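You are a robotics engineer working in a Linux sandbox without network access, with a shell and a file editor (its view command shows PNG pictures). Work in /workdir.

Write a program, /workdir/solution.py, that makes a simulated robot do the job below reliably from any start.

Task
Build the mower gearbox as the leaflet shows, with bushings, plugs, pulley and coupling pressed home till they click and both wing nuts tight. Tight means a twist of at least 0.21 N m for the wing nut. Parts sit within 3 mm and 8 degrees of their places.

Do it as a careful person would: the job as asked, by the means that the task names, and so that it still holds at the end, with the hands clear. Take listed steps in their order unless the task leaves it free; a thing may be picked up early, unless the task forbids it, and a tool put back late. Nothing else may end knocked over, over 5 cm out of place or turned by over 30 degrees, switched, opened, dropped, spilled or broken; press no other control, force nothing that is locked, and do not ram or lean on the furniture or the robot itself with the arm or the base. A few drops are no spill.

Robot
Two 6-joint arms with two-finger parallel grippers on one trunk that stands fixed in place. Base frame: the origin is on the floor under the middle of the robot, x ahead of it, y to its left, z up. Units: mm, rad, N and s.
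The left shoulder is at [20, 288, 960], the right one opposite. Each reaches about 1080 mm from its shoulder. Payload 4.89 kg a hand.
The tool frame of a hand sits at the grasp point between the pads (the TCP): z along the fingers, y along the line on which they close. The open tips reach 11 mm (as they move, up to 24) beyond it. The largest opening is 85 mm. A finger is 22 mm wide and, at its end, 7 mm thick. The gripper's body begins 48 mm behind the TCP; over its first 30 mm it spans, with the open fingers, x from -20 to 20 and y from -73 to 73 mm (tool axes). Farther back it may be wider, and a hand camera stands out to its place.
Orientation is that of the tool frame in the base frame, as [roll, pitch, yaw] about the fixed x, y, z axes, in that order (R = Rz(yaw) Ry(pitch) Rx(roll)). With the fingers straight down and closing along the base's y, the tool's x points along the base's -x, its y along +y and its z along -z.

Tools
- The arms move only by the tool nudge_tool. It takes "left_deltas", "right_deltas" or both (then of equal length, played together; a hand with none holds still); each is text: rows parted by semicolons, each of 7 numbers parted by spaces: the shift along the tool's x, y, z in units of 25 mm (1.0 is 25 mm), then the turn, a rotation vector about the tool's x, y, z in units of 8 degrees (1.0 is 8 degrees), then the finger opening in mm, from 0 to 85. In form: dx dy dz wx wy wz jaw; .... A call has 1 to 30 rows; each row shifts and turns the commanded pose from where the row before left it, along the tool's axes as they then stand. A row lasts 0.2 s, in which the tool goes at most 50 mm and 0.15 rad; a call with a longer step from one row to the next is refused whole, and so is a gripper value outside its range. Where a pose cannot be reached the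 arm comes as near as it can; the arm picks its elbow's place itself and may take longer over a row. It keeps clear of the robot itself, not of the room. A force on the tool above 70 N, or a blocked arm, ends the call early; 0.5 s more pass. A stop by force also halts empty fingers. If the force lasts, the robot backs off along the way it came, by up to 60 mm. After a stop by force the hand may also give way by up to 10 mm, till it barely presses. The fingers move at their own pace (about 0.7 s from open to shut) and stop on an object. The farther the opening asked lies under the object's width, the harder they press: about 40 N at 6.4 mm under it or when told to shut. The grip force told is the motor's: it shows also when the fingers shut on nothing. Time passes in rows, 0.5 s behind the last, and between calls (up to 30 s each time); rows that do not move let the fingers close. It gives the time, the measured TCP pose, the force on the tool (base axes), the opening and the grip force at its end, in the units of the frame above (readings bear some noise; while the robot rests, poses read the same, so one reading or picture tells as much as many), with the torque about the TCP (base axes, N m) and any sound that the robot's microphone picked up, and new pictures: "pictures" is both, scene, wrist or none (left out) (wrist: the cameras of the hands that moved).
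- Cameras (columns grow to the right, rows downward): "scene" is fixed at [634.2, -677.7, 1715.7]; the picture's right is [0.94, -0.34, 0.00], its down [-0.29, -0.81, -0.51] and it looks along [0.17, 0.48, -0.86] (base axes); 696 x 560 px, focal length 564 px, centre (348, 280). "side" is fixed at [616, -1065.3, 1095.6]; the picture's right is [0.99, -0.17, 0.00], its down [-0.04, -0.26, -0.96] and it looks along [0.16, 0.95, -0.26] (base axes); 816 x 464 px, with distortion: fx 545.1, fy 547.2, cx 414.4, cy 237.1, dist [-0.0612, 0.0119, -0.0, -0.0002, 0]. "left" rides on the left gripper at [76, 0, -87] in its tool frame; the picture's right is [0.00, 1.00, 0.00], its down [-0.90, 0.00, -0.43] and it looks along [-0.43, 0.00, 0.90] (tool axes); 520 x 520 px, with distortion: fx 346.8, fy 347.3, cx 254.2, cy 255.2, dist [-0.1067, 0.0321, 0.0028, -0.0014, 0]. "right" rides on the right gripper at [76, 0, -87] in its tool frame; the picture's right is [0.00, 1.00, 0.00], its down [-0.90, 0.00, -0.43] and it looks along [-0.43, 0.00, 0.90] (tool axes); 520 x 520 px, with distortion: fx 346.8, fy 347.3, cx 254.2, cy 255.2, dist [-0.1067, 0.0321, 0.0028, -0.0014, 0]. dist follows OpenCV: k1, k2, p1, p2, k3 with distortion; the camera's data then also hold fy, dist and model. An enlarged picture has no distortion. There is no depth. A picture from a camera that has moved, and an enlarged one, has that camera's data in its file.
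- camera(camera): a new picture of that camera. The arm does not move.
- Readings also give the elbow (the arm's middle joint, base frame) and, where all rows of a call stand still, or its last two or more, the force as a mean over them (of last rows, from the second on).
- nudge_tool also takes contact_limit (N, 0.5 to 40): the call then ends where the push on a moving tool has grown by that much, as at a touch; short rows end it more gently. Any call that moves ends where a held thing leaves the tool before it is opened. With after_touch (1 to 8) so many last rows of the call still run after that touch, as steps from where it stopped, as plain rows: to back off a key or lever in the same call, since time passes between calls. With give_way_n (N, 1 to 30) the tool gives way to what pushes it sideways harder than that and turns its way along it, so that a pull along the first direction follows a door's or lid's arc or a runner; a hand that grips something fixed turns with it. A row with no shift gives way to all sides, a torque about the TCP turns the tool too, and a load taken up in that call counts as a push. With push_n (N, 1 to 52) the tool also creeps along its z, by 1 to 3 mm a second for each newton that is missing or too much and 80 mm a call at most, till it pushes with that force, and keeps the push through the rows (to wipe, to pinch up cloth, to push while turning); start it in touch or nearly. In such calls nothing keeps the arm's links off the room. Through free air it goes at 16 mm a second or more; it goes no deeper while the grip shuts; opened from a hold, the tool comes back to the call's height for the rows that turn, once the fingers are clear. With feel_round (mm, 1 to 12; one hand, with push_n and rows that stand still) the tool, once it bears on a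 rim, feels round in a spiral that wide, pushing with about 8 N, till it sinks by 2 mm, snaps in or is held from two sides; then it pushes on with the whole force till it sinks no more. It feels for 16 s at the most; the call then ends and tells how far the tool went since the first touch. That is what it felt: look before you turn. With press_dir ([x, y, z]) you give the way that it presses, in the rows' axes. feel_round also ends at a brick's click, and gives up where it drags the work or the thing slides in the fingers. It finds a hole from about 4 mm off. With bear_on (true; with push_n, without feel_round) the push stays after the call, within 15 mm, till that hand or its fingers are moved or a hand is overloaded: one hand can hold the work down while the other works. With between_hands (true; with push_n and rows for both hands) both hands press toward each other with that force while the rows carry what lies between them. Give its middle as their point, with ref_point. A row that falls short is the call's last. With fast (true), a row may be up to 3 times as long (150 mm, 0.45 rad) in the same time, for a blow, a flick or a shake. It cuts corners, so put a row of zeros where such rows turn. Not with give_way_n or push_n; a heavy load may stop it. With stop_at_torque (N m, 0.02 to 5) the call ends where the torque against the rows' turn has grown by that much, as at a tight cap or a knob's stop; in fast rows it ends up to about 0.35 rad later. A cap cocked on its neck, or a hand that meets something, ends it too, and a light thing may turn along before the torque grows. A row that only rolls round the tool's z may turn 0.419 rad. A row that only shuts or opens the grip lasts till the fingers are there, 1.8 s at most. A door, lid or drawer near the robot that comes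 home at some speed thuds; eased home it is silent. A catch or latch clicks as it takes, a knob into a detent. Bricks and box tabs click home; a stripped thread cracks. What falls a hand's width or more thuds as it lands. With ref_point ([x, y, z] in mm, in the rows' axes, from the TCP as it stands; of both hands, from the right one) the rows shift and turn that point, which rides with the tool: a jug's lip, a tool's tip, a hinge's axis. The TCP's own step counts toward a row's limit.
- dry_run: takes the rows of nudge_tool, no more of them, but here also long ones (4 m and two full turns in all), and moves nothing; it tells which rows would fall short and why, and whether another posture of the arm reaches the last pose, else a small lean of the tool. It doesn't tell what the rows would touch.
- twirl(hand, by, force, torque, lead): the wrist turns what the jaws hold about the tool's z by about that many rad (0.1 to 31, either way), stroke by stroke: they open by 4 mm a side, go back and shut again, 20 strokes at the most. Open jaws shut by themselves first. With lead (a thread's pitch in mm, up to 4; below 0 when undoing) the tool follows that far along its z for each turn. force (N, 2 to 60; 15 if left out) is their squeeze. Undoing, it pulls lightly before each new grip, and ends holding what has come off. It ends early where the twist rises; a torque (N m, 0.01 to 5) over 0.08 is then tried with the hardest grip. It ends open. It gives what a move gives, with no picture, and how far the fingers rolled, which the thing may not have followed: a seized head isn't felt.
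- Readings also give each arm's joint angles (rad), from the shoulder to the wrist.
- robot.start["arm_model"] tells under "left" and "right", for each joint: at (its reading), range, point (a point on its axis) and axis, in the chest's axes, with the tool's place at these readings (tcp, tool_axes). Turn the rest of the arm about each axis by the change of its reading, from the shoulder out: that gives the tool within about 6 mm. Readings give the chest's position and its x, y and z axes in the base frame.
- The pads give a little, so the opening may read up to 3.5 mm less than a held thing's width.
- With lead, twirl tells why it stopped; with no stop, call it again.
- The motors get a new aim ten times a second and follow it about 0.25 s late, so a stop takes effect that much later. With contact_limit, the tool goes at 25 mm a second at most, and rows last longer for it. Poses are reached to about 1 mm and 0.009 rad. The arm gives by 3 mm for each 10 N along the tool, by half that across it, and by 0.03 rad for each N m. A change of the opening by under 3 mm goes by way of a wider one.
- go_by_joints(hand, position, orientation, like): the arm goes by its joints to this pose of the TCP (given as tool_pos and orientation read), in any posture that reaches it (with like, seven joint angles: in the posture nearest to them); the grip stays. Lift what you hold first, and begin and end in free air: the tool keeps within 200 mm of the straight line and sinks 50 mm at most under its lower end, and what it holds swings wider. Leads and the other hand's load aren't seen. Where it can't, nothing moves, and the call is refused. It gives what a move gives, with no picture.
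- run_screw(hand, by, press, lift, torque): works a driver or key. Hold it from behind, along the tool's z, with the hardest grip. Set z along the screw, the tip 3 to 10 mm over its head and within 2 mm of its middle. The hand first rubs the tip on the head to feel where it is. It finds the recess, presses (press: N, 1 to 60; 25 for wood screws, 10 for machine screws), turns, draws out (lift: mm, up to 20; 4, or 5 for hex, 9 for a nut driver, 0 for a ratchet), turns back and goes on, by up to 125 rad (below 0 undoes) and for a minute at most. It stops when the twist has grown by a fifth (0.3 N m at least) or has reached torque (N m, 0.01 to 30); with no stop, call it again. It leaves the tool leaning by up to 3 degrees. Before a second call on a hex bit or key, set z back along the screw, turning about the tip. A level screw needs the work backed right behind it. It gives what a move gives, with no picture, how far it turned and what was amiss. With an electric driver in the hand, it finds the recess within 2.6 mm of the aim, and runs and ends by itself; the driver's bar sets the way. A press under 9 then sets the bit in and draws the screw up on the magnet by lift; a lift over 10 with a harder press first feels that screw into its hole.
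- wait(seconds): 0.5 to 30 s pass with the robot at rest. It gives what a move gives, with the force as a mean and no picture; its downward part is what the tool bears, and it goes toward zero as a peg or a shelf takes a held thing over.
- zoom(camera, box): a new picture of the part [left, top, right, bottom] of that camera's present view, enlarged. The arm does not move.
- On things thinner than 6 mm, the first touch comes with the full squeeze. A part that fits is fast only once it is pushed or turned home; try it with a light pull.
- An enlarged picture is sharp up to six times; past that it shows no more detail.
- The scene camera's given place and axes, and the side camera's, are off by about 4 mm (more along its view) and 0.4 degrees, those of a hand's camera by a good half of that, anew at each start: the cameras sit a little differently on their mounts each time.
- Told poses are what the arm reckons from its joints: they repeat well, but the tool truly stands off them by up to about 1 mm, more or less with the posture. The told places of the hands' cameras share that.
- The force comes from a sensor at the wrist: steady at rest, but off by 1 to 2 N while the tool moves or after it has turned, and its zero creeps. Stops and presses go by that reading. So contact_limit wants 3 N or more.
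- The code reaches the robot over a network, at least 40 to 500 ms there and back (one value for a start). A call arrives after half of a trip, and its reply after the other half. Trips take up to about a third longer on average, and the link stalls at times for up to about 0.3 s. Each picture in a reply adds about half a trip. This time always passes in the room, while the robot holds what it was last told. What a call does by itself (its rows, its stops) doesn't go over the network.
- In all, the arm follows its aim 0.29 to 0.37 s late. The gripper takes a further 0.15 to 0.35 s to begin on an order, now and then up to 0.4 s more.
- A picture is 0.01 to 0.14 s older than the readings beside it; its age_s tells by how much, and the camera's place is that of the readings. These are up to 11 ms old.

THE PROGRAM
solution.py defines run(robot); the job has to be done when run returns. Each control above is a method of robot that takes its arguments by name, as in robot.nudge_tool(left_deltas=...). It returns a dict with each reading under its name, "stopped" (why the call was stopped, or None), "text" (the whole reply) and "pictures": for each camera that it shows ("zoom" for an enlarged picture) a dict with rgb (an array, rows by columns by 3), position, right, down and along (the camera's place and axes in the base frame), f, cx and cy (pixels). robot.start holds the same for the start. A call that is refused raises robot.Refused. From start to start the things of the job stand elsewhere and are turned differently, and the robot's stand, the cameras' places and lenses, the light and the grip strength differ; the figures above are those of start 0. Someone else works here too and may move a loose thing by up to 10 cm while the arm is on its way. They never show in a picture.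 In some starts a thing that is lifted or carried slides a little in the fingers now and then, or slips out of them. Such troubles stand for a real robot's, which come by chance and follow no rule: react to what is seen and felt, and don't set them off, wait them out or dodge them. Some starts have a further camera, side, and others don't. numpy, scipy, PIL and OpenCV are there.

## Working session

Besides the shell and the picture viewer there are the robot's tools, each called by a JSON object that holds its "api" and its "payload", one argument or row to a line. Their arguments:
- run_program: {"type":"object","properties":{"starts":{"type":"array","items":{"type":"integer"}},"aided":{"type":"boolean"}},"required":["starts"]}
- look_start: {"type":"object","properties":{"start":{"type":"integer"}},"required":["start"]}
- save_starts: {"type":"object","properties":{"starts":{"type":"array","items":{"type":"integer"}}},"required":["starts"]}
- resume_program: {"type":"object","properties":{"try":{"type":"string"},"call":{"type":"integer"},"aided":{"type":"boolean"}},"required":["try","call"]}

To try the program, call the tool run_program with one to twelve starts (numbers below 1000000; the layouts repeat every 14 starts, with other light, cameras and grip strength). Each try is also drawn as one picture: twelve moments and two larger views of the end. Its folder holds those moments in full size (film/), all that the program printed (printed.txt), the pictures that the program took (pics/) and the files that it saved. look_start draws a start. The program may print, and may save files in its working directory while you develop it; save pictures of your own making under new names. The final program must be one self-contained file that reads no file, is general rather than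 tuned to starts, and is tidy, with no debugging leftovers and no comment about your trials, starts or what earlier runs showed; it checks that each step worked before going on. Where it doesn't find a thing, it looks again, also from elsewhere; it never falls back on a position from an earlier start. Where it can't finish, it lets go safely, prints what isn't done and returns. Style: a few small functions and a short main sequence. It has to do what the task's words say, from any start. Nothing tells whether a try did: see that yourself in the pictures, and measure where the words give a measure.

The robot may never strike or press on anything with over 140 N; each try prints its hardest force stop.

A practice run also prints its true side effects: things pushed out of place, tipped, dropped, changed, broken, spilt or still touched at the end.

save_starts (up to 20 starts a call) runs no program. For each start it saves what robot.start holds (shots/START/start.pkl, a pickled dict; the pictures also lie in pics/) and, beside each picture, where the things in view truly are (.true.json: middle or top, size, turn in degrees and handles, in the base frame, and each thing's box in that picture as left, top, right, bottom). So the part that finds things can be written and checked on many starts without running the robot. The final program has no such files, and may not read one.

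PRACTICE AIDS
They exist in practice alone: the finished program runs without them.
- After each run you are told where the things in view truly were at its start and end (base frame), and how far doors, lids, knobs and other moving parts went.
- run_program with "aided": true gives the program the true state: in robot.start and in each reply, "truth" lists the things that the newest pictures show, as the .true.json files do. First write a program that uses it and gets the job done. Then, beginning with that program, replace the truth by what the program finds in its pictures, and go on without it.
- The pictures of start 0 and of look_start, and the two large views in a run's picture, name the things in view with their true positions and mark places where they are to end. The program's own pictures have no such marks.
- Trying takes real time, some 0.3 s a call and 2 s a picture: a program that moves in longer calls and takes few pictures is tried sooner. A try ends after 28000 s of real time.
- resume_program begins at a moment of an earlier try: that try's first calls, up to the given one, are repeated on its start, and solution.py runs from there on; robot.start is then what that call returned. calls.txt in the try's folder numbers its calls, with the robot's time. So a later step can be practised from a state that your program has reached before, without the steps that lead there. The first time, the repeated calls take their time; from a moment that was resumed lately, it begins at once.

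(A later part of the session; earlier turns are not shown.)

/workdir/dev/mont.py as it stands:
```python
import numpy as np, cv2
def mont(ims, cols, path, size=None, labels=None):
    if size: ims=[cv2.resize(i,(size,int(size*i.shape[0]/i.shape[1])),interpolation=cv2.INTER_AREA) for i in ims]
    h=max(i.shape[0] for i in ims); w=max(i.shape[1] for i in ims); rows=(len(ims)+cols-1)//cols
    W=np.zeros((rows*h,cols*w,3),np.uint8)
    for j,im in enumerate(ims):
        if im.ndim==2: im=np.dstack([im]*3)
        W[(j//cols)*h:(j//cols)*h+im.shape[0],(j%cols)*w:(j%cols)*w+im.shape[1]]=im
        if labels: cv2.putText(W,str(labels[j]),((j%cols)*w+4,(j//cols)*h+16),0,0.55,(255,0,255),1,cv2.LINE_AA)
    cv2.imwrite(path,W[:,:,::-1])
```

```bash
cd /workdir/dev; cat src/60_work.py
```

```text
# ---------------------------------------------------------------- handling

def twists(thing, pivot, moves, spins):
    """Slack for fit(): these moves, and these spins about the pivot."""
    swung = [np.r_[np.cross(np.radians(spin), thing.middle - pivot), spin] for spin in spins]
    return np.array([np.r_[move, 0, 0, 0] for move in moves] + swung).T


def round_about(thing, margin):
    return (thing.points()[:, None] + margin * np.vstack([np.eye(3), -np.eye(3)])).reshape(-1, 3)


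def look_closely(bench, plan, thing):
    """Takes the open hand over the thing. Returns the thing as it shows from there, or None if it is gone."""
    bench.hover(plan.arm, plan.grip, plan.width + 2 * plan.spare, 40)
    view = plan.arm.look(round_about(thing, 16))
    swing = thing.period / 2 if thing.period <= 90 else np.degrees(6 / max(thing.span, 15))
    slack = STANDING if thing.period < 360 else np.c_[np.diag([5, 5, 0.3, 1, 1, 10]), np.r_[0, 0, 0, 10 * thing.pose[:3, 2]]]
    found = locate(view, thing, 12, swing, slack, thing.neighbours(bench.things))
    say("close", found, found.middle - thing.middle, show=(view, found))  # dev
    if thing.sure and found.score < thing.score:
        return thing
    if found.score < SEEN - 0.05:
        bench.forget(thing)
        return None
    bench.loose[bench.loose.index(thing)] = found
    return found


def pick(plan):
    """Goes down from over the part, along the pads, and grips it. Returns whether it is held as planned."""
    arm, across = plan.arm, plan.grip[:3, 1]
    on_the_table = headroom(plan.grip, hand_boxes(plan.width, plan.width, 0), NOTHING) < 1
    arm.go(shift(*(arm.pose[2, 3] - plan.grip[2, 3]) * (UP - across[2] * across)) @ plan.grip)
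    arm.go(shift(z=-1.2 * on_the_table) @ plan.grip, 5.0, contact_limit=10)
    if arm.pose[2, 3] < plan.grip[2, 3] + 2.5:
        arm.grip(0)
    least = np.ptp(girth(plan.part, plan.grip @ shift(z=tip_depth(plan.width))))
    say("picked", arm.width, (least, plan.width), (arm.pose - plan.grip)[:3, 3])  # dev
    if arm.jaw == 0 and max(3, min(least, plan.width) - 3.5) < arm.width < plan.width + 3.5:
        arm.hold(plan.part.moved(across * (across @ (arm.pose - plan.grip)[:3, 3])))
        return True
    arm.grip(min(max(plan.width, arm.width) + 2 * plan.spare, 85))
    arm.rise(50)
    return False


def best_guess(view, guesses, moves, doubt=0.0, others=()):
    """Of all these things at all these moves, the one that matches best, less the doubt about each."""
    scores = np.array([scan(view, guess, moves, 0.8, others) for guess in guesses]) - doubt
    k, m = np.unravel_index(scores.argmax(), scores.shape)
    return guesses[k].moved(moves[m])


def see_held(arm, view, others=(), height_known=False):
    """Measures how the part lies in the fingers; it may have slid along the pads or turned on them.
    Returns whether it shows there."""
    part, across = arm.load, arm.pose[:3, 1]
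    pivot, axis, ahead = carried(arm.pose, UP * 18), part.pose[:3, 2], np.cross(across, UP)

    def settle(guess, rise, swing):
        slack = twists(guess, pivot, (1.2 * ahead, 0.7 * across, rise * UP), (swing * across, 0.7 * ahead, 5 * axis))
        return fit([view], guess, slack, 1.5, others)

    moves = grid(1.6, 0.8, (ahead, across)).reshape(-1, 3)
    rolled = best_guess(view, rolls(part), moves, 0.02 * norm(moves, axis=1), others)
    steady = settle(rolled, 0.3, 1.5)
    angles, moves = np.arange(-16, 17, 2), grid((8, 0 if height_known else 16), 0.8, (ahead, UP)).reshape(-1, 3)
    swung = [Thing(part.kind, shift(*pivot) @ turn(*angle * across) @ shift(*-pivot) @ rolled.pose) for angle in angles]
    doubt = 0.008 * np.abs(angles)[:, None] + 0.015 * np.abs(moves @ ahead) + 0.004 * np.abs(moves[:, 2])
    slid = settle(best_guess(view, swung, moves, doubt, others), 0.3 if height_known else 3, 2)
    found = slid if slid.score > steady.score + 0.04 else steady
    say("SLID" if found is slid else "held", "steady %.2f" % steady.score, steady.middle - part.middle, "tilt %.1f" % tilt(steady.pose),  # dev
        "slid %.2f" % slid.score, slid.middle - part.middle, "tilt %.1f" % tilt(slid.pose), show=(view, found))  # dev
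    if found.score > 0.2:
        arm.hold(found)
    return found.score > 0.2


def stood_at(part, foot, yaw=None, period=360):
    """The part's pose upright on this foot, turned to the yaw (give or take periods) if one is given."""
    lean = np.cross(part.pose[:3, 2], UP)
    pose = turn(*unit(lean) * tilt(part.pose)) @ shift(*-part.pose[:3, 3]) @ part.pose
    spin = 0 if yaw is None else wrapped(yaw - heading(pose[:3, 0]), period)
    return shift(*foot) @ turn(z=spin) @ pose


def set_down(bench, arm, goal, drop):
    """Puts the held part on the table; the goal is the hand's pose for that."""
    bench.travel(arm, shift(z=14) @ goal)
    see_held(arm, arm.look(round_about(arm.load, 10)))
    if tilt(arm.load.pose) < 25:
        arm.carry(stood_at(arm.load, arm.load.pose[:3, 3]))
    arm.sink(arm.load.points()[:, 2].min() - TABLE - drop, 5, 2.0)
    part = arm.load
    bench.loose.append(part.moved(UP * (TABLE - part.points()[:, 2].min())))
    bench.ghosts.clear()
    say("set down", part)  # dev
    arm.let_go()


def empty_hand(bench):
    """Sets down what the hand may still hold, on a free spot, and lifts it clear."""
    arm = bench.busy
    if arm.held:
        arm.grip(0)
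        lean, tops, boxes = yaw_and_lean(arm.pose)[1], bench.tops(), hand_boxes(arm.width, arm.width + 8, 2)
        goals = [goal for spot in free_spots(bench, arm.load)
                 for goal in end_poses(arm.load, arm.pose, lean, Target(spot, 0, None, 0, 0))]
        set_down(bench, arm, max(goals, key=lambda goal: (arm.reaches(goal, 60), min(headroom(goal, boxes, tops), 0))), -1)
    arm.rise(np.clip(TABLE + 180 - arm.pose[2, 3], 0, 60))


def take(bench, thing, seat):
    """Looks at the thing from close by and grips it, to go to the seat or a way station.
    Returns the plan for that, or None if it is not held."""
    plan = plan_for(bench, thing, seat)
    try:
        thing = look_closely(bench, plan, thing)
        plan = thing and plan_for(bench, thing, seat)
        if not plan or not is_near(plan.arm.pose, plan.grip, 13, 14):
            return None
        if pick(plan):
            bench.loose.remove(thing)
            return plan
        bench.forget(thing)
    except Mishap:
        bench.busy.rise(40)
    bench.failed.append(plan.grip)
    return None


def fetch(bench, kind, seat):
    """Gets a part of this kind into a hand that can put it on the seat. Returns the plan for that."""
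    for _ in range(14):
        if bench.missing(kind):
            search(bench, kind)
        parts = [thing for thing in bench.loose if thing.kind == kind]
        if not parts:
            raise Trouble(f"no {kind} was found")
        plan = take(bench, min(parts, key=lambda part: norm(part.middle - seat.point)), seat)
        if plan and plan.target is seat:
            return plan
        if plan:
            set_down(bench, plan.arm, plan.goal, plan.drop)
    raise Trouble(f"the {kind} could not be picked up")


# ---------------------------------------------------------------- assembly

# A seat lies so far along the base from its middle (away from the yellow label), so far across, so high.
Step = namedtuple("Step", "kind along across height")
H1, H2, H3, H4 = (hole[0, 3] for hole in HOLES)
COVER = Step("cover", 0, 0, 41.5)
STEPS = [*(Step("bushing", hole, 0, 16) for hole in (H1, H2, H3, H4)),
         Step("pinion", H1, 0, 16), Step("pin", H2, 0, 16), Step("pin", H3, 0, 16),
         Step("gear", H2, 0, 37), Step("spacer", H3, 0, 37),
         Step("gear", H3, 0, 48),
         Step("spacer", H2, 0, 58), Step("output", H4, 0, 16),
         Step("gasket", 0, 0, 40), COVER,
         Step("nut", 0, -STUD, 75.5), Step("nut", 0, STUD, 75.5),
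         Step("plug", H2, 0, 83.5), Step("plug", H3, 0, 83.5), Step("pulley", H1, 0, 79.8), Step("coupling", H4, 0, 79.8)]
SEATED = 3.0
LIGHT_PRESS = 7.0
TIGHT = 0.32  # N m: half as much again as the 0.21 that is asked for


def frame_of(bench, step):
    """The thing whose holes or studs set the step's seat."""
    base = bench.fixtures["base"]
    if COVER not in bench.built or step.kind in ("cover", "nut"):
        return base
    cover = bench.built[COVER]
    return Thing("cover", stood_at(cover, np.r_[cover.pose[:2, 3], TABLE + COVER.height], heading(base.pose[:3, 0])))


def seat_in(frame, step):
    seat = frame.pose @ shift(step.along, step.across)
    seat[2, 3] = TABLE + step.height
    return seat


def height_over_seat(part, step):
    return part.pose[2, 3] - TABLE - step.height


def wanted_yaw(bench, step, seat):
    """The yaw that the part must have, and its period; a wheel's teeth must fall between its mate's."""
    if step.kind in ("gasket", "cover"):
        return heading(seat[:3, 0]), 180
    if step.kind in ("gear", "output"):
        mate = [thing for thing in bench.fixed if thing.kind in ("pinion", "gear")][-1]
        way = heading(seat[:3, 3] - mate.middle)
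        return way + 180 - 18 * (heading(mate.pose[:3, 0]) - way) / 30, 18
    return None, 360


def align(bench, arm, step, height_known=False):
    """Brings the held part down to just over its seat's mouth, looking at both together on the way."""
    frame, mouth = frame_of(bench, step), TABLE + HANDLING[step.kind].mouth
    near = [thing for thing in frame.neighbours(bench.built.values(), 0) if thing.kind != frame.kind]
    for gap in (8, 4.5, 2):
        foot = np.r_[seat_in(frame, step)[:2, 3], min(mouth, TABLE + 75)]
        view = arm.look(np.vstack([round_about(arm.load, 8), square(foot, 28)]))
        if not see_held(arm, view, arm.load.neighbours(bench.fixed, 0), height_known):
            raise Mishap(f"the {step.kind} lies askew in the fingers")
        seen = fit([view], frame, np.diag([0.6, 0.6, 0.02, 0.001, 0.001, 0.1]), 1.5, [arm.load] + near)
        seat = seat_in(seen, step)
        goal = stood_at(arm.load, np.r_[seat[:2, 3], mouth + gap], *wanted_yaw(bench, step, seat))
        say("align", "frame %.2f" % seen.score, seen.middle - frame.middle, "move", (goal - arm.load.pose)[:3, 3], turn_between(arm.load.pose, goal), show=(view, seen))  # dev
        arm.carry(goal)


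def insert(bench, plan, step):
    """Lowers the held part into its seat. Where it sticks, each touch lets it centre itself a little;
    then it feels round, and then it is drawn back and aimed anew. Teeth on teeth are turned apart."""
    arm, how = plan.arm, HANDLING[step.kind]
    mouth = how.mouth - step.height
    bench.travel(arm, shift(z=mouth + 14) @ plan.goal)
    align(bench, arm, step)
    for attempt in range(15):
        arm.sink(height_over_seat(arm.load, step) - plan.drop, 7)
        over = height_over_seat(arm.load, step)
        say("sunk", over, arm.force)  # dev
        if over < how.high:
            return
        if step.kind in ("gear", "output") and over < 14:
            arm.rise(2.5)
            arm.carry(arm.load.moved(spin=UP * 3.5 * (attempt % 7 + 1) * (-1) ** attempt).pose)
        elif attempt % 5 == 2:
            arm.send([[0] * 6 + [arm.jaw]] * 3, push_n=7, feel_round=3, press_dir=list(-arm.pose[2, :3]))
        elif attempt % 5 == 3:
            at_mouth = abs(over - mouth) < 6
            if at_mouth:
                arm.hold(arm.load.moved(UP * (mouth - 0.5 - over)))
            arm.rise(mouth + 12 - height_over_seat(arm.load, step))
            align(bench, arm, step, at_mouth)
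    raise Mishap(f"the {step.kind} does not go in")


def place(bench, step):
    """Fetches the step's part and leaves it on its seat."""
    how, seat = HANDLING[step.kind], seat_in(frame_of(bench, step), step)
    facings = heading(seat[:3, 0]) + np.array([0, 180]) if step.kind in ("gasket", "cover") else None
    plan = fetch(bench, step.kind, Target(seat[:3, 3], 0, facings, how.low, how.high))
    insert(bench, plan, step)
    bench.built[step] = Thing(step.kind, stood_at(plan.arm.load, seat[:3, 3]))
    plan.arm.let_go()


def see_on_seat(bench, step, view):
    """How high, and turned which way, the step's part shows over its seat in this view."""
    part = bench.built[step]
    others = part.neighbours(bench.fixed, 0)
    part = part.moved(-UP * height_over_seat(part, step))
    period = part.period if part.period < 180 or part.kind == "nut" else 0
    turns = [part.moved(spin=UP * yaw) for yaw in np.arange(-period / 2, period / 2 + 0.1, 3)]
    moves = np.arange(-1.5, HANDLING[step.kind].mouth - step.height + 2, 0.75)[:, None] * UP
    guess = best_guess(view, turns, moves, 0.004 * np.minimum(moves[:, 2], 20), others)
    found = fit([view], guess, np.diag([0.1, 0.1, 2, 0.2, 0.2, 3]), 1.5, others)
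    say("inspect", found, found.middle - part.middle, show=(view, found))  # dev
    return found


def inspect(bench, step, within):
    """Whether the step's part shows within this height of its seat; if it does not, other sides are looked from."""
    arm, part = bench.busy, bench.built[step]
    top = carried(part.pose, UP * part.shape.height)
    arm.rise(max(0, top[2] + 42 - arm.pose[2, 3]))
    first = arm.look(np.vstack([part.points() - 4 * UP, part.points() + 14 * UP, square(top, 20)]))
    best = Thing(step.kind, part.pose, 0.0)
    for view in itertools.chain([first], (look_at(bench, top, 200, part.shape.size + 25, yaw) for yaw in (0, 60))):
        seen = see_on_seat(bench, step, view) if view else best
        if seen.score > max(SEEN, best.score - 0.1):
            bench.built[step] = best = seen
            if height_over_seat(seen, step) < within:
                return True
    if not best.score:
        bench.last_seen[step.kind] = bench.built.pop(step).middle
        raise Mishap(f"the {step.kind} is not on its seat")
    return False


def over_top(bench, top, gap):
    """An arm and a pose in which its fingertips, this far apart, rest on the point and have room."""
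    tops = bench.tops()
    tops = tops[norm(tops[:, :2] - top[:2], axis=1) > 26]
    arms = sorted(bench.arms, key=lambda arm: arm is not bench.busy)
    for lean, arm, more in itertools.product((0, 8, 16, 24), arms, (0, 30, -30, 60, -60, 90, -90, 135, -135, 180)):
        pose = shift(*top) @ down(yaw_and_lean(arm.pose)[0] + more, lean) @ shift(-PAD * (lean > 0), 0, -tip_depth(gap))
        if arm.reaches(pose, 60) and headroom(pose, hand_boxes(gap, gap, 2), tops) > 2:
            return arm, pose
    raise Trouble("the fingers cannot get there to press")


def press(bench, step, force):
    """Presses on the step's part with the fingertips, again as long as it gives."""
    part, gap = bench.built[step], HANDLING[step.kind].gap
    high = height_over_seat(part, step)
    arm, pose = over_top(bench, carried(part.pose, UP * (part.shape.height - high)), gap)
    bench.hover(arm, shift(z=high) @ pose, gap, 10)
    arm.go(shift(z=high + 4) @ pose, 5.0, contact_limit=6)
    for _ in range(4):
        before = arm.pose[2, 3]
        arm.go(shift(z=-2 - force / 1.75) @ pose, 2.0, contact_limit=force)
        say("pressed", step.kind, force, (arm.pose - pose)[:3, 3], arm.force, bench.sounds["snap"] - bench.sounds["pop"])  # dev
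        if not pose[2, 3] + 1.5 < arm.pose[2, 3] < before - 0.5:
            break
    arm.rise(45)


def all_clicked(bench):
    """Whether as many parts have snapped in, less those that have popped out, as are meant to."""
    return bench.sounds["snap"] - bench.sounds["pop"] >= sum(HANDLING[step.kind].press > 0 for step in bench.built)


def press_home(bench, step):
    """Presses the step's part until it clicks, and lightly on each hole's stack while something has popped out."""
    stacks = {other.along: other for other in bench.built if other.kind not in ("pin", "gasket", "cover", "nut")}
    covered = ("gear", "spacer") if COVER in bench.built else ()
    for harder in (1, 1.3, 1.6):
        if HANDLING[step.kind].press:
            press(bench, step, harder * HANDLING[step.kind].press)
        for other in sorted(stacks.values(), key=lambda other: abs(other.along - step.along)):
            if other.kind not in covered and not all_clicked(bench):
                press(bench, other, harder * LIGHT_PRESS)
        if all_clicked(bench):
            return


def turn_nut(arm, aim):
    """Bears down on the gripped nut, turns it by half a turn or until the twist has grown by the aim, and lets go.
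    Returns the angle, and the twist that the letting go took off, as the sensor's zero wanders with the roll."""
    start, zero = arm.bearing(arm.pose)[3], arm.torque[2]
    arm.go(shift(z=-2.5) @ arm.pose)
    if not arm.roll(min(180, arm.posture(arm.pose).roll + 150), 15.1, stop_at_torque=0.2):
        for count in range(12):
            twist = arm.torque[2] - zero
            if twist > aim or count > 3 and twist < 0.15 or arm.posture(arm.pose).roll < -168:
                break
            arm.roll(4, 5)
    angle, twist = start - arm.bearing(arm.pose)[3], arm.torque[2]
    f0, z0 = arm.force, arm.pose[2, 3]  # dev
    arm.grip(24)
    say("stroke", angle, "grown %.2f twist %.2f" % (twist - zero, twist - arm.torque[2]), f0 - arm.force, z0, arm.pose[2, 3])  # dev
    return angle, twist - arm.torque[2]


def tighten(bench, step):
    """Runs the wing nut down its stud, grip by grip, until it is tight."""
    aim = TIGHT + 0.12
    for stroke in range(26):
        nut = bench.built[step]
        poses = [shift(*nut.pose[:3, 3] + UP * (3 + tip_depth(14))) @ down(heading(nut.pose[:3, 0]) + half) for half in (0, 180)]
        arm = max(bench.arms, key=lambda arm: arm.posture(poses[0]).spare)
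        pose = max(poses, key=lambda pose: (arm.reaches(pose), arm.posture(pose).roll))
        if stroke == 0:
            bench.hover(arm, pose, 24, 26)
        else:
            arm.rise(26)
            arm.roll(arm.bearing(arm.pose)[3] - arm.bearing(pose)[3], 23)
            arm.go(shift(z=26) @ pose)
        arm.go(pose, 12.0)
        arm.grip(0)
        if abs(arm.width - 14) > 3:
            arm.grip(24)
            raise Mishap("the wing nut was not gripped")
        angle, twist = turn_nut(arm, aim)
        foot = nut.pose[:3, 3] - UP * np.clip(height_over_seat(nut, step), 0, angle / 360)
        bench.built[step] = Thing("nut", stood_at(nut, foot, yaw_and_lean(arm.pose)[0]))
        if twist > TIGHT:
            return
        if twist > TIGHT / 2:
            aim = min(aim + 0.04, 2 * TIGHT)
    raise Mishap("the wing nut does not get tight")


def make_fast(bench, step):
    """Tightens or presses the placed part as it needs, and checks it. One that stays high is to be taken again."""
    if step.kind == "nut":
        if inspect(bench, step, 10):
            tighten(bench, step)
    elif HANDLING[step.kind].press:
        inspect(bench, step, 25)
        press_home(bench, step)
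    elif step.kind != "gasket" and not inspect(bench, step, SEATED):
        press(bench, step, LIGHT_PRESS)
    if not inspect(bench, step, SEATED):
        bench.loose.append(bench.built.pop(step))
        raise Mishap(f"the {step.kind} does not go down on its seat")
    bench.built[step] = bench.built[step].moved(-UP * height_over_seat(bench.built[step], step))
    if not all_clicked(bench) and not HANDLING[step.kind].press:
        press_home(bench, step)
    if not all_clicked(bench):
        raise Trouble("a pressed part does not click home")


def note_loss(bench, step, part):
    """A part that has left the fingers right over its seat may well be on it; else it has to be searched for."""
    seat = seat_in(frame_of(bench, step), step)
    bench.ghosts.clear()
    bench.last_seen[part.kind] = part.middle
    if norm((part.pose - seat)[:2, 3]) < 4:
        bench.built[step] = Thing(part.kind, stood_at(part, seat[:3, 3]))


def install(bench, step):
    """Does one step of the leaflet, and does it over where it goes wrong."""
    say("STEP", step.kind)  # dev
    for attempt in range(8):
        try:
            if attempt:
                empty_hand(bench)
            if step not in bench.built:
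                place(bench, step)
            return make_fast(bench, step)
        except Lost as lost:
            say("LOST", lost.part)  # dev
            note_loss(bench, step, lost.part)
        except Mishap as mishap:
            say("again", mishap)  # dev
            print(f"Trying again: {mishap}.")
    raise Trouble(f"the {step.kind} could not be seated")


def stand_clear(bench):
    """Leaves the hands empty and away from the table."""
    with contextlib.suppress(Lost):
        empty_hand(bench)
    bench.travel(bench.busy, bench.busy.home, 85)


def run(robot):
    bench, to_do = Bench(robot), list(STEPS)
    dev_start(bench)  # dev
    try:
        survey(bench)
        dev_survey(bench)  # dev
        while to_do:
            install(bench, to_do[0])
            del to_do[0]
    except (Trouble, robot.Refused) as trouble:
        print(f"Stopped: {trouble}. Not done: {', '.join(step.kind for step in to_do)}.")
    dev_end(bench)  # dev
    with contextlib.suppress(Trouble, robot.Refused):
        stand_clear(bench)
```

```bash
cd /workdir; ls runs | tail -15; cat dev/view.py dev/t23.py dev/data.py; tail -30 runs/036_start509/log.txt | cut -c1-220
```

```text
035_start407
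035_start408
035_start409
036_start500
036_start501
036_start502
036_start503
036_start504
036_start505
036_start506
036_start507
036_start508
036_start509
036_start510
036_start511
# view.py RUN tag|a-b [cols] [size]: overlays of logged fits
import sys,glob
from data import *
def rundir(r): return glob.glob(f'/workdir/runs/{r}*')[0]
def getview(r,n):
    d=pickle.load(open(f'{rundir(r)}/v%03d.pkl'%n,'rb'))
    v=View(dict(rgb=cv2.imdecode(d['png'],1),f=d['f'],cx=d['lens'][0,2],cy=d['lens'][1,2]),d['T'],d['white']); v.d=d; v.n=n
    f=hand_boxes(d['width'],d['width'],.5)[:8]; f[:,0,0]=0
    for c in corners(f): v.blot(carried(d['tool'],c))
    v.fixed=[Thing(*t) for t in d['fixed']]; v.loose=[Thing(*t) for t in d['loose']]
    return v
def shown(r):
    out=[]
    try:
        f=open(rundir(r)+'/shown.pkl','rb')
        while 1: out.append(pickle.load(f))
    except (EOFError,FileNotFoundError): return out
if __name__=='__main__':
    r,sel=sys.argv[1:3]; S=shown(r)
    if sel[0].isdigit():
        ns=[n for p in sel.split(',') for n in (range(int(p.split('-')[0]),int(p.split('-')[-1])+1))]
    else: ns=sorted({s[1] for s in S if s[0]==sel})
    ims=[];lab=[]
    for n in ns:
        v=getview(r,n); im=v.rgb.copy(); l=f'{n}'
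        for s,col in zip([s for s in S if s[1]==n],((255,0,255),(0,255,255),(0,255,0))):
            t=Thing(s[2],s[3]); l+=f' {s[0]} {s[4]:.2f}'
            if len(sys.argv)>5: continue
            for u in v.project(carried(t.pose,v.outline(t,[o for o in t.neighbours(v.fixed,0) if norm(o.middle-t.middle)>3 or o.kind!=t.kind] if s[0]!='held' else ())[0])):
                if abs(u).max()<2000: cv2.circle(im,(int(u[0]*8),int(u[1]*8)),9,col,-1,cv2.LINE_AA,3)
        im[v.free==0]=im[v.free==0]//2+40
        ims.append(im[::-1,::-1].copy()); lab.append(l)
    mont(ims,int(sys.argv[3]) if len(sys.argv)>3 else 4,'/workdir/pics/m.png',int(sys.argv[4]) if len(sys.argv)>4 else 400,lab)
# replan from a logged view: t23.py RUN VIEW  (thing = last 'checked' fit)
from view import *
import sol,time
sol.say=lambda *a,**k:None
st=pickle.load(open('../shots/0/start.pkl','rb'))
class R: start=st
def setup(r,n):
    v=getview(r,n); s=[s for s in shown(r) if s[0]=='checked' and s[1]<=n][-1]; th=Thing(s[2],s[3]); th.sure=True
    b=Bench(R); b.fixtures={t.kind:t for t in v.fixed[:4]}; b.built=dict(zip(STEPS,v.fixed[4:])); b.loose=v.loose+[th]
    step=STEPS[len(b.built)]; how=HANDLING[th.kind]; seat=seat_in(b.fixtures['base'],step)
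    return b,th,Target(seat[:3,3],0,None,how.low,how.high)
if __name__=='__main__':
    b,th,T=setup(sys.argv[1],int(sys.argv[2]))
    print(brief(th),th.pose[:3,2],[np.round(s) for s in free_spots(b,th)])
    tops=b.tops(th); tg=way_stations(b,th)[-4]; c=Counter()
    for arm, margin, part, point, yaw, lean, end_lean in grip_options(b, th, tg):
        tips = pinch(part, point, yaw, lean)
        if not arm.reaches(tips @ shift(z=-24), 60, tops): c['reach',arm.side]+=1; continue
        low, high = girth(part, tips); width, spare = high - low, margin + 2.5
        grip = tips @ shift(y=(low + high) / 2, z=-tip_depth(width))
        lift=0.1 - hand_room(grip, width, spare, margin, tops)
        c['lift %d'%min(lift//2*2,10),arm.side]+=1
    print(sorted(c.items()))
import pickle,glob,numpy as np,cv2
from sol import *
from mont import mont
np.set_printoptions(precision=2,suppress=True,linewidth=200)
NAMES={'pinion shaft':'pinion','output gear shaft':'output','axle pin':'pin','double gear':'gear','spacer ring':'spacer','fiber gasket':'gasket','gearbox cover':'cover','flanged bushing':'bushing','wing nut':'nut','grease plug':'plug'}
def campose(P):
    T=np.eye(4); T[:3,:3]=np.array([P['right'],P['down'],P['along']]).T; T[:3,3]=P['position']; return T
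def load(s):
    D=pickle.load(open(glob.glob(f'/workdir/runs/0[23][90]_start{s}/data.pkl')[0],'rb'))
    for v in D['views']:
        v['P']['rgb']=cv2.imdecode(v['P']['rgb'],1); v['T']=campose(v['P'])
    tr={}
    for v in D['views']:
        for t in v['truth']: tr[(t['name'],*t['centre'])]=t
    D['things']=[truth_thing(t) for t in tr.values() if t['name'] in NAMES]
    return D
def truth_thing(t):
    return Thing(NAMES[t['name']],shift(*t['centre'][:2],t['foot_top_z'][0])@turn(z=t['yaw']))
def draw(view,things,k=1,others=(),col=(255,0,255)):
    im=cv2.resize(view.rgb,None,fx=k,fy=k,interpolation=cv2.INTER_CUBIC)
    for t in things:
        for u in view.project(carried(t.pose,view.outline(t,others)[0])):
            if abs(u).max()<2000: cv2.circle(im,(int(((u[0]+.5)*k-.5)*8),int(((u[1]+.5)*k-.5)*8)),7,col,-1,cv2.LINE_AA,3)
    return im
def crop(view,thing,size=260,mm=None,others=(),dots=True):
    g=view.grain(thing.middle); mm=mm or 1.15*np.hypot(2*thing.shape.radius,thing.shape.height)
    k=size/(mm/g); c=view.project(thing.middle)
    M=np.array([[-k,0,size/2+k*c[0]],[0,-k,size/2+k*c[1]]])
    im=cv2.warpAffine(view.rgb,M,(size,size),flags=cv2.INTER_CUBIC)
    if dots:
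        for u in view.project(carried(thing.pose,view.outline(thing,others)[0])):
            u=M@[*u,1]; cv2.circle(im,(int(u[0]*8),int(u[1]*8)),6,(255,0,255),-1,cv2.LINE_AA,3)
    return im
 175 mount left [0.1 -0.4 -3.0] [0.2 0.1 -0.0] [-0.3 0.1 -0.6] 8 
 215 survey base(829.9 -49.5 740.1 y-90 t0 s0.72) rack(924.2 -315.5 740.0 y-89 t0 s0.68) leaflet(1012.7 21.2 740.1 y1 t0 s0.50) stand(907.5 219.9 739.9 y-84 t0 s1.00) pin(925.3 -361.5 746.0 y-89 t0 s1.00) pin(926.4 -405.
 215 STEP bushing 
 215 plan bushing(925.0 -82.0 740.0 y-2 t0 s0.78) right [0.0 5.0] [0.0 5.0] (23.97 6.50 9) seat 
 233 close bushing(924.9 -82.1 740.0 y0 t0 s0.80) [-0.1 -0.2 -0.0] v35
 233 plan bushing(924.9 -82.1 740.0 y0 t0 s0.80) right [0.0 5.0] [0.0 5.0] (23.95 6.50 9) seat 
 240 picked 23.7 (23.95 23.95) [-0.2 -0.2 0.6] 
 244 held steady 0.82 [0.6 0.1 0.2] tilt 0.7 slid 0.82 [0.4 0.1 0.4] tilt 0.7 v36
 244 align frame 0.09 [0.3 -0.1 0.0] move [-1.4 -0.7 -5.5] [-0.5 -0.5 -0.0] v36
 246 held steady 0.82 [-0.1 0.0 0.1] tilt 0.0 slid 0.82 [-0.2 0.0 0.2] tilt 0.0 v37
 246 align frame 0.07 [0.3 -0.0 0.0] move [-0.1 -0.2 -4.1] [0.0 -0.0 -0.0] v37
 249 held steady 0.84 [-0.1 -0.0 0.1] tilt 0.6 slid 0.84 [-0.2 -0.0 0.3] tilt 0.6 v38
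 249 align frame 0.06 [0.4 -0.1 0.0] move [-0.1 -0.2 -2.6] [-0.6 -0.2 -0.0] v38
 253 sunk 9.4 [0.6 0.1 -0.1] 
 256 inspect bushing(830.0 11.2 758.2 y1 t0 s0.82) [0.0 -0.1 2.2] v39
    heard: snap
 263 pressed bushing 10 [-0.5 -0.3 1.1] [-0.2 0.0 1.0] 1 
 267 inspect bushing(830.0 11.3 756.5 y1 t0 s0.82) [0.0 0.1 0.5] v40
 267 STEP bushing 
 267 plan bushing(962.0 33.7 740.0 y1 t0 s0.74) left [0.0 20.0] [15.0 20.0] (23.97 6.50 9) seat 
 284 close bushing(962.5 33.6 740.0 y3 t0 s0.74) [0.5 -0.1 -0.0] v41
 284 plan bushing(962.5 33.6 740.0 y3 t0 s0.74) left [0.0 20.0] [15.0 20.0] (23.99 6.50 9) seat 
 291 picked 23.7 (23.99 23.99) [-0.4 0.3 -0.4] 
   stop: stopped in row 11 (left hand): the held thing left the tool; the commanded pose is now the measured one [849.03 -18.39 837.79] w 0.0
 294 LOST bushing(853.2 -17.7 800.9 y16 t0 s1.00) 
 297 search bushing [853.2 -17.6 811.4] 
 328 examined [853.2 -17.6 740.0] bushing(925.5 104.2 748.0 y52 t80 s0.52) (0.58 0.4897431 0.01) v42
 352 checked bushing(925.7 103.4 749.0 y50 t81 s0.80) v45
 352 stock bushing(925.7 103.4 749.0 y50 t81 s0.80) 
 352 END {'heard': 1, 'snap': 1} cpu 76 rss 399 
```

```bash
cd /workdir; for s in 503 510 511; do echo == $s; grep -nE "LOST|again|search|stop:|SLID|set down|END|examined|checked|stock" runs/036_start$s/log.txt | cut -c1-200 | head -60; done
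```

```text
== 503
203: 646 SLID steady 0.67 [0.0 -0.1 -2.0] tilt 0.0 slid 0.77 [0.0 0.2 -2.4] tilt 0.0 v113
245:   stop: stopped in row 8 (right hand): the held thing left the tool; the commanded pose is now the measured one [ 830.12 -472.62  787.42] w 0.0
246: 893 LOST nut(829.9 -472.5 761.4 y59 t1 s1.00) 
247: 895 search nut [830.0 -472.5 770.8] 
248: 908 examined [830.0 -472.5 740.0] nut(812.5 -542.6 745.6 y-156 t88 s0.60) (0.56 0.6414917 0.00) v125
249: 952 checked nut(812.9 -542.5 747.0 y-156 t87 s0.74) v128
250: 952 stock nut(812.9 -542.5 747.0 y-156 t87 s0.74) 
255: 974 search nut [808.9 -534.0 747.4] 
256: 989 examined [808.9 -534.0 740.0] nut(816.4 -545.9 746.4 y-109 t90 s0.54) (0.50 0.588712 0.00) v132
257:1032 checked nut(816.5 -546.3 747.0 y-110 t88 s0.72) v135
258:1032 stock nut(816.5 -546.3 747.0 y-110 t88 s0.72) 
263:1049 search nut [807.6 -543.2 747.3] 
264:1063 examined [807.6 -543.2 740.0] nut(813.0 -541.8 746.3 y-64 t91 s0.60) (0.54 0.65545756 0.00) v139
265:1107 checked nut(812.9 -541.9 747.0 y-64 t89 s0.71) v142
266:1107 stock nut(812.9 -541.9 747.0 y-64 t89 s0.71) 
271:1125 search nut [804.4 -546.1 747.2] 
272:1141 examined [804.4 -546.1 740.0] nut(820.8 -543.7 746.6 y140 t93 s0.58) (0.55 0.62176603 0.00) v146
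273:1185 checked nut(820.5 -543.8 747.2 y-40 t90 s0.69) v149
274:1185 stock nut(820.5 -543.8 747.2 y-40 t90 s0.69) 
279:1203 search nut [814.4 -551.1 747.2] 
280:1218 examined [814.4 -551.1 740.0] nut(812.9 -550.0 746.0 y33 t89 s0.58) (0.53 0.633277 0.00) v153
281:1262 checked nut(813.1 -550.2 747.0 y32 t89 s0.71) v156
282:1262 stock nut(813.1 -550.2 747.0 y32 t89 s0.71) 
287:1278 search nut [818.3 -558.5 747.2] 
288:1292 examined [818.3 -558.5 740.0] nut(806.3 -547.2 746.6 y7 t89 s0.57) (0.52 0.629753 0.00) v160
289:1336 checked nut(806.4 -547.2 747.4 y6 t91 s0.70) v163
290:1336 stock nut(806.4 -547.2 747.4 y6 t91 s0.70) 
295:1352 search nut [807.7 -556.8 747.2] 
296:1367 examined [807.7 -556.8 740.0] nut(779.4 -517.0 740.2 y37 t1 s0.57) (0.51 0.6318869 0.00) v167
297:1410 checked nut(779.2 -517.4 740.7 y37 t0 s0.73) v170
298:1410 stock nut(779.2 -517.4 740.7 y37 t0 s0.73) 
303:1431 SLID steady 0.63 [0.5 0.1 -0.2] tilt 0.4 slid 0.68 [-0.8 -1.1 -2.5] tilt 0.4 v174
312:   stop: stopped in row 3 (right hand): it sank and bears again, or is held from two sides; the commanded pose is now the measured one [ 869.32 -100.2   847.19] w 14.0
395:1795 END {'heard': 9, 'snap': 9, 'pop': 1} cpu 531 rss 379 
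== 510
178:   stop: stopped in row 13 (right hand): the held thing left the tool; the commanded pose is now the measured one [ 833.42 -113.58  922.11] w 0.0
179: 687 LOST output(832.9 -114.5 836.3 y-1 t1 s1.00) 
180: 689 search output [833.2 -114.1 877.8] 
181: 704 examined [833.2 -114.1 740.0] output(911.7 -230.4 743.5 y-33 t62 s0.48) (0.54 0.41417536 0.00) v103
182: 744 checked output(911.3 -230.2 744.3 y-33 t62 s0.64) v106
183: 744 stock output(911.3 -230.2 744.3 y-33 t62 s0.64) 
224:   stop: stopped in row 3 (left hand): it sank and bears again, or is held from two sides; the commanded pose is now the measured one [830.91 -47.38 841.56] w 22.1
235: 910 SLID steady 0.68 [-0.0 0.2 -0.1] tilt 1.0 slid 0.72 [-0.0 1.5 -1.1] tilt 1.5 v128
242:   stop: stopped in row 3 (right hand): it sank and bears again, or is held from two sides; the commanded pose is now the measured one [790.78 -54.38 848.93] w 14.1
350:1596 END {'heard': 8, 'snap': 8} cpu 149 rss 434 
== 511
331:1525 END {'heard': 8, 'snap': 8} cpu 109 rss 231 
```

```bash
cd /workdir; sed -n 236,320p runs/036_start503/log.txt | cut -c1-200; cd dev; export OMP_NUM_THREADS=1 OPENBLAS_NUM_THREADS=1; python3 view.py 036_start503 128,131,135,138,142,145,149,152,156,159,163,166 4 350
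```

```text
 843 stroke 179.9 grown 0.08 twist 0.02 [0.7 1.7 3.1] 843.3 843.3 
 858 stroke 179.6 grown 0.10 twist 0.06 [-0.3 2.2 3.5] 842.7 842.7 
 876 stroke 63.8 grown 0.47 twist 0.49 [-0.7 -0.8 0.9] 842.5 842.6 
 878 inspect nut(789.3 -100.0 816.3 y37 t0 s0.66) [0.1 -0.2 0.8] v123
 878 STEP nut 
 878 plan nut(821.9 -546.7 740.0 y59 t0 s0.56) right [59.2 -0.0] [60.0 0.0] (13.97 6.50 5.80) seat 
 885 close nut(821.9 -546.8 740.0 y59 t0 s0.74) [-0.0 -0.1 -0.0] v124
 885 plan nut(821.9 -546.8 740.0 y59 t0 s0.74) right [59.1 -0.0] [60.0 -0.0] (13.97 6.50 5.80) seat 
 890 picked 14.0 (13.97 13.97) [-0.3 0.2 0.0] 
   stop: stopped in row 8 (right hand): the held thing left the tool; the commanded pose is now the measured one [ 830.12 -472.62  787.42] w 0.0
 893 LOST nut(829.9 -472.5 761.4 y59 t1 s1.00) 
 895 search nut [830.0 -472.5 770.8] 
 908 examined [830.0 -472.5 740.0] nut(812.5 -542.6 745.6 y-156 t88 s0.60) (0.56 0.6414917 0.00) v125
 952 checked nut(812.9 -542.5 747.0 y-156 t87 s0.74) v128
 952 stock nut(812.9 -542.5 747.0 y-156 t87 s0.74) 
 952 plan nut(812.9 -542.5 747.0 y-156 t87 s0.74) right [-244.9 -35.0] [15.0 52.1] (31.21 6.50 5.13) seat 
 964 close nut(813.0 -542.6 746.9 y-155 t87 s0.62) [0.1 -0.1 -0.1] v131
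 964 plan nut(812.9 -542.5 747.0 y-156 t87 s0.74) right [-244.9 -35.0] [15.0 52.1] (31.21 6.50 5.13) seat 
 970 picked 11.2 (31.21 31.21) [-0.0 -0.3 1.0] 
 974 search nut [808.9 -534.0 747.4] 
 989 examined [808.9 -534.0 740.0] nut(816.4 -545.9 746.4 y-109 t90 s0.54) (0.50 0.588712 0.00) v132
1032 checked nut(816.5 -546.3 747.0 y-110 t88 s0.72) v135
1032 stock nut(816.5 -546.3 747.0 y-110 t88 s0.72) 
1032 plan nut(816.5 -546.3 747.0 y-110 t88 s0.72) right [-19.4 30.0] [-90.0 -58.2] (31.76 6.50 0.85) [684.2 -89.8 740.0] 
1040 close nut(816.4 -546.4 746.8 y-110 t88 s0.70) [-0.1 -0.1 -0.2] v138
1040 plan nut(816.5 -546.3 747.0 y-110 t88 s0.72) right [-19.4 30.0] [-90.0 -58.2] (31.76 6.50 0.85) [684.2 -89.8 740.0] 
1046 picked 14.8 (31.76 31.76) [0.1 -0.4 1.9] 
1049 search nut [807.6 -543.2 747.3] 
1063 examined [807.6 -543.2 740.0] nut(813.0 -541.8 746.3 y-64 t91 s0.60) (0.54 0.65545756 0.00) v139
1107 checked nut(812.9 -541.9 747.0 y-64 t89 s0.71) v142
1107 stock nut(812.9 -541.9 747.0 y-64 t89 s0.71) 
1107 plan nut(812.9 -541.9 747.0 y-64 t89 s0.71) right [-153.6 -40.0] [-15.0 48.6] (31.71 6.50 5.63) seat 
1115 close nut(813.0 -542.0 746.8 y-64 t88 s0.65) [0.2 -0.2 -0.0] v145
1115 plan nut(812.9 -541.9 747.0 y-64 t89 s0.71) right [-153.6 -40.0] [-15.0 48.6] (31.71 6.50 5.63) seat 
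1122 picked 8.8 (31.71 31.71) [-0.0 -0.5 0.3] 
1125 search nut [804.4 -546.1 747.2] 
1141 examined [804.4 -546.1 740.0] nut(820.8 -543.7 746.6 y140 t93 s0.58) (0.55 0.62176603 0.00) v146
1185 checked nut(820.5 -543.8 747.2 y-40 t90 s0.69) v149
1185 stock nut(820.5 -543.8 747.2 y-40 t90 s0.69) 
1185 plan nut(820.5 -543.8 747.2 y-40 t90 s0.69) right [-129.9 -40.0] [-15.0 49.8] (31.71 6.50 6.53) seat 
1192 close nut(820.5 -543.9 747.3 y-40 t90 s0.64) [-0.0 -0.0 0.0] v152
1192 plan nut(820.5 -543.8 747.2 y-40 t90 s0.69) right [-129.9 -40.0] [-15.0 49.8] (31.71 6.50 6.53) seat 
1199 picked 12.0 (31.71 31.71) [-0.0 0.3 2.2] 
1203 search nut [814.4 -551.1 747.2] 
1218 examined [814.4 -551.1 740.0] nut(812.9 -550.0 746.0 y33 t89 s0.58) (0.53 0.633277 0.00) v153
1262 checked nut(813.1 -550.2 747.0 y32 t89 s0.71) v156
1262 stock nut(813.1 -550.2 747.0 y32 t89 s0.71) 
1262 plan nut(813.1 -550.2 747.0 y32 t89 s0.71) right [-58.5 -35.0] [-15.0 53.8] (31.19 6.50 6.54) seat 
1268 close nut(813.4 -550.5 746.8 y32 t88 s0.72) [0.3 -0.3 -0.0] v159
1268 plan nut(813.4 -550.5 746.8 y32 t88 s0.72) right [-58.8 -35.0] [-15.0 52.8] (31.83 6.50 5.42) seat 
1274 picked 8.8 (31.83 31.83) [0.4 0.1 1.7] 
1278 search nut [818.3 -558.5 747.2] 
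1292 examined [818.3 -558.5 740.0] nut(806.3 -547.2 746.6 y7 t89 s0.57) (0.52 0.629753 0.00) v160
1336 checked nut(806.4 -547.2 747.4 y6 t91 s0.70) v163
1336 stock nut(806.4 -547.2 747.4 y6 t91 s0.70) 
1336 plan nut(806.4 -547.2 747.4 y6 t91 s0.70) right [-83.6 -40.0] [-15.0 51.0] (31.74 6.50 7.14) seat 
1342 close nut(806.9 -547.4 747.1 y5 t89 s0.72) [0.3 -0.2 -0.0] v166
1342 plan nut(806.9 -547.4 747.1 y5 t89 s0.72) right [-84.7 -40.0] [-15.0 49.3] (31.82 6.50 6.17) seat 
1349 picked 0.0 (31.82 31.82) [0.1 -0.2 -0.3] 
1352 search nut [807.7 -556.8 747.2] 
1367 examined [807.7 -556.8 740.0] nut(779.4 -517.0 740.2 y37 t1 s0.57) (0.51 0.6318869 0.00) v167
1410 checked nut(779.2 -517.4 740.7 y37 t0 s0.73) v170
1410 stock nut(779.2 -517.4 740.7 y37 t0 s0.73) 
1410 plan nut(779.2 -517.4 740.7 y37 t0 s0.73) right [-142.6 -0.0] [-135.0 0.1] (14.01 6.50 5.75) seat 
1420 close nut(779.8 -517.5 740.7 y37 t0 s0.71) [0.6 -0.1 -0.0] v173
1420 plan nut(779.2 -517.4 740.7 y37 t0 s0.73) right [-142.6 -0.0] [-135.0 0.1] (14.01 6.50 5.75) seat 
1426 picked 14.0 (13.97 14.01) [0.3 0.2 -1.0] 
1431 SLID steady 0.63 [0.5 0.1 -0.2] tilt 0.4 slid 0.68 [-0.8 -1.1 -2.5] tilt 0.4 v174
1431 align frame 0.60 [-0.5 -0.2 -0.0] move [1.5 0.9 -5.7] [0.1 -0.4 -0.0] v174
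1433 held steady 0.70 [0.0 -0.0 0.0] tilt 0.6 slid 0.69 [-0.0 -0.1 -0.1] tilt 0.7 v175
1433 align frame 0.63 [-0.4 -0.4 -0.0] move [0.2 0.4 -3.0] [0.4 -0.4 -0.0] v175
1435 held steady 0.69 [0.0 -0.0 0.0] tilt 0.6 slid 0.66 [-0.1 -0.1 -0.1] tilt 0.3 v176
1435 align frame 0.59 [-0.1 -0.0 0.0] move [0.6 0.7 -2.8] [0.3 -0.5 -0.0] v176
1439 sunk 14.8 [0.1 0.0 1.0] 
1440 sunk 14.8 [0.1 0.2 1.3] 
1441 sunk 14.8 [-0.1 -0.3 1.1] 
   stop: stopped in row 3 (right hand): it sank and bears again, or is held from two sides; the commanded pose is now the measured one [ 869.32 -100.2   847.19] w 14.0
1446 sunk 4.2 [0.4 0.3 -2.2] 
1449 inspect nut(869.4 -100.0 821.9 y45 t0 s0.77) [0.0 -0.0 6.4] v177
1466 stroke 179.7 grown 0.10 twist 0.01 [-1.1 -0.5 3.2] 849.2 847.2 
1481 stroke 179.9 grown 0.04 twist 0.01 [-2.6 -2.6 3.6] 848.1 848.2 
1496 stroke 179.6 grown 0.06 twist 0.02 [2.0 1.0 3.3] 847.3 847.4 
1510 stroke 179.9 grown 0.05 twist 0.04 [-2.0 -2.7 4.1] 846.9 846.9 
1525 stroke 179.6 grown 0.10 twist 0.01 [-0.4 0.0 3.1] 845.7 843.8 
1540 stroke 179.8 grown 0.09 twist 0.04 [-1.3 -0.1 3.5] 846.5 844.5 
```

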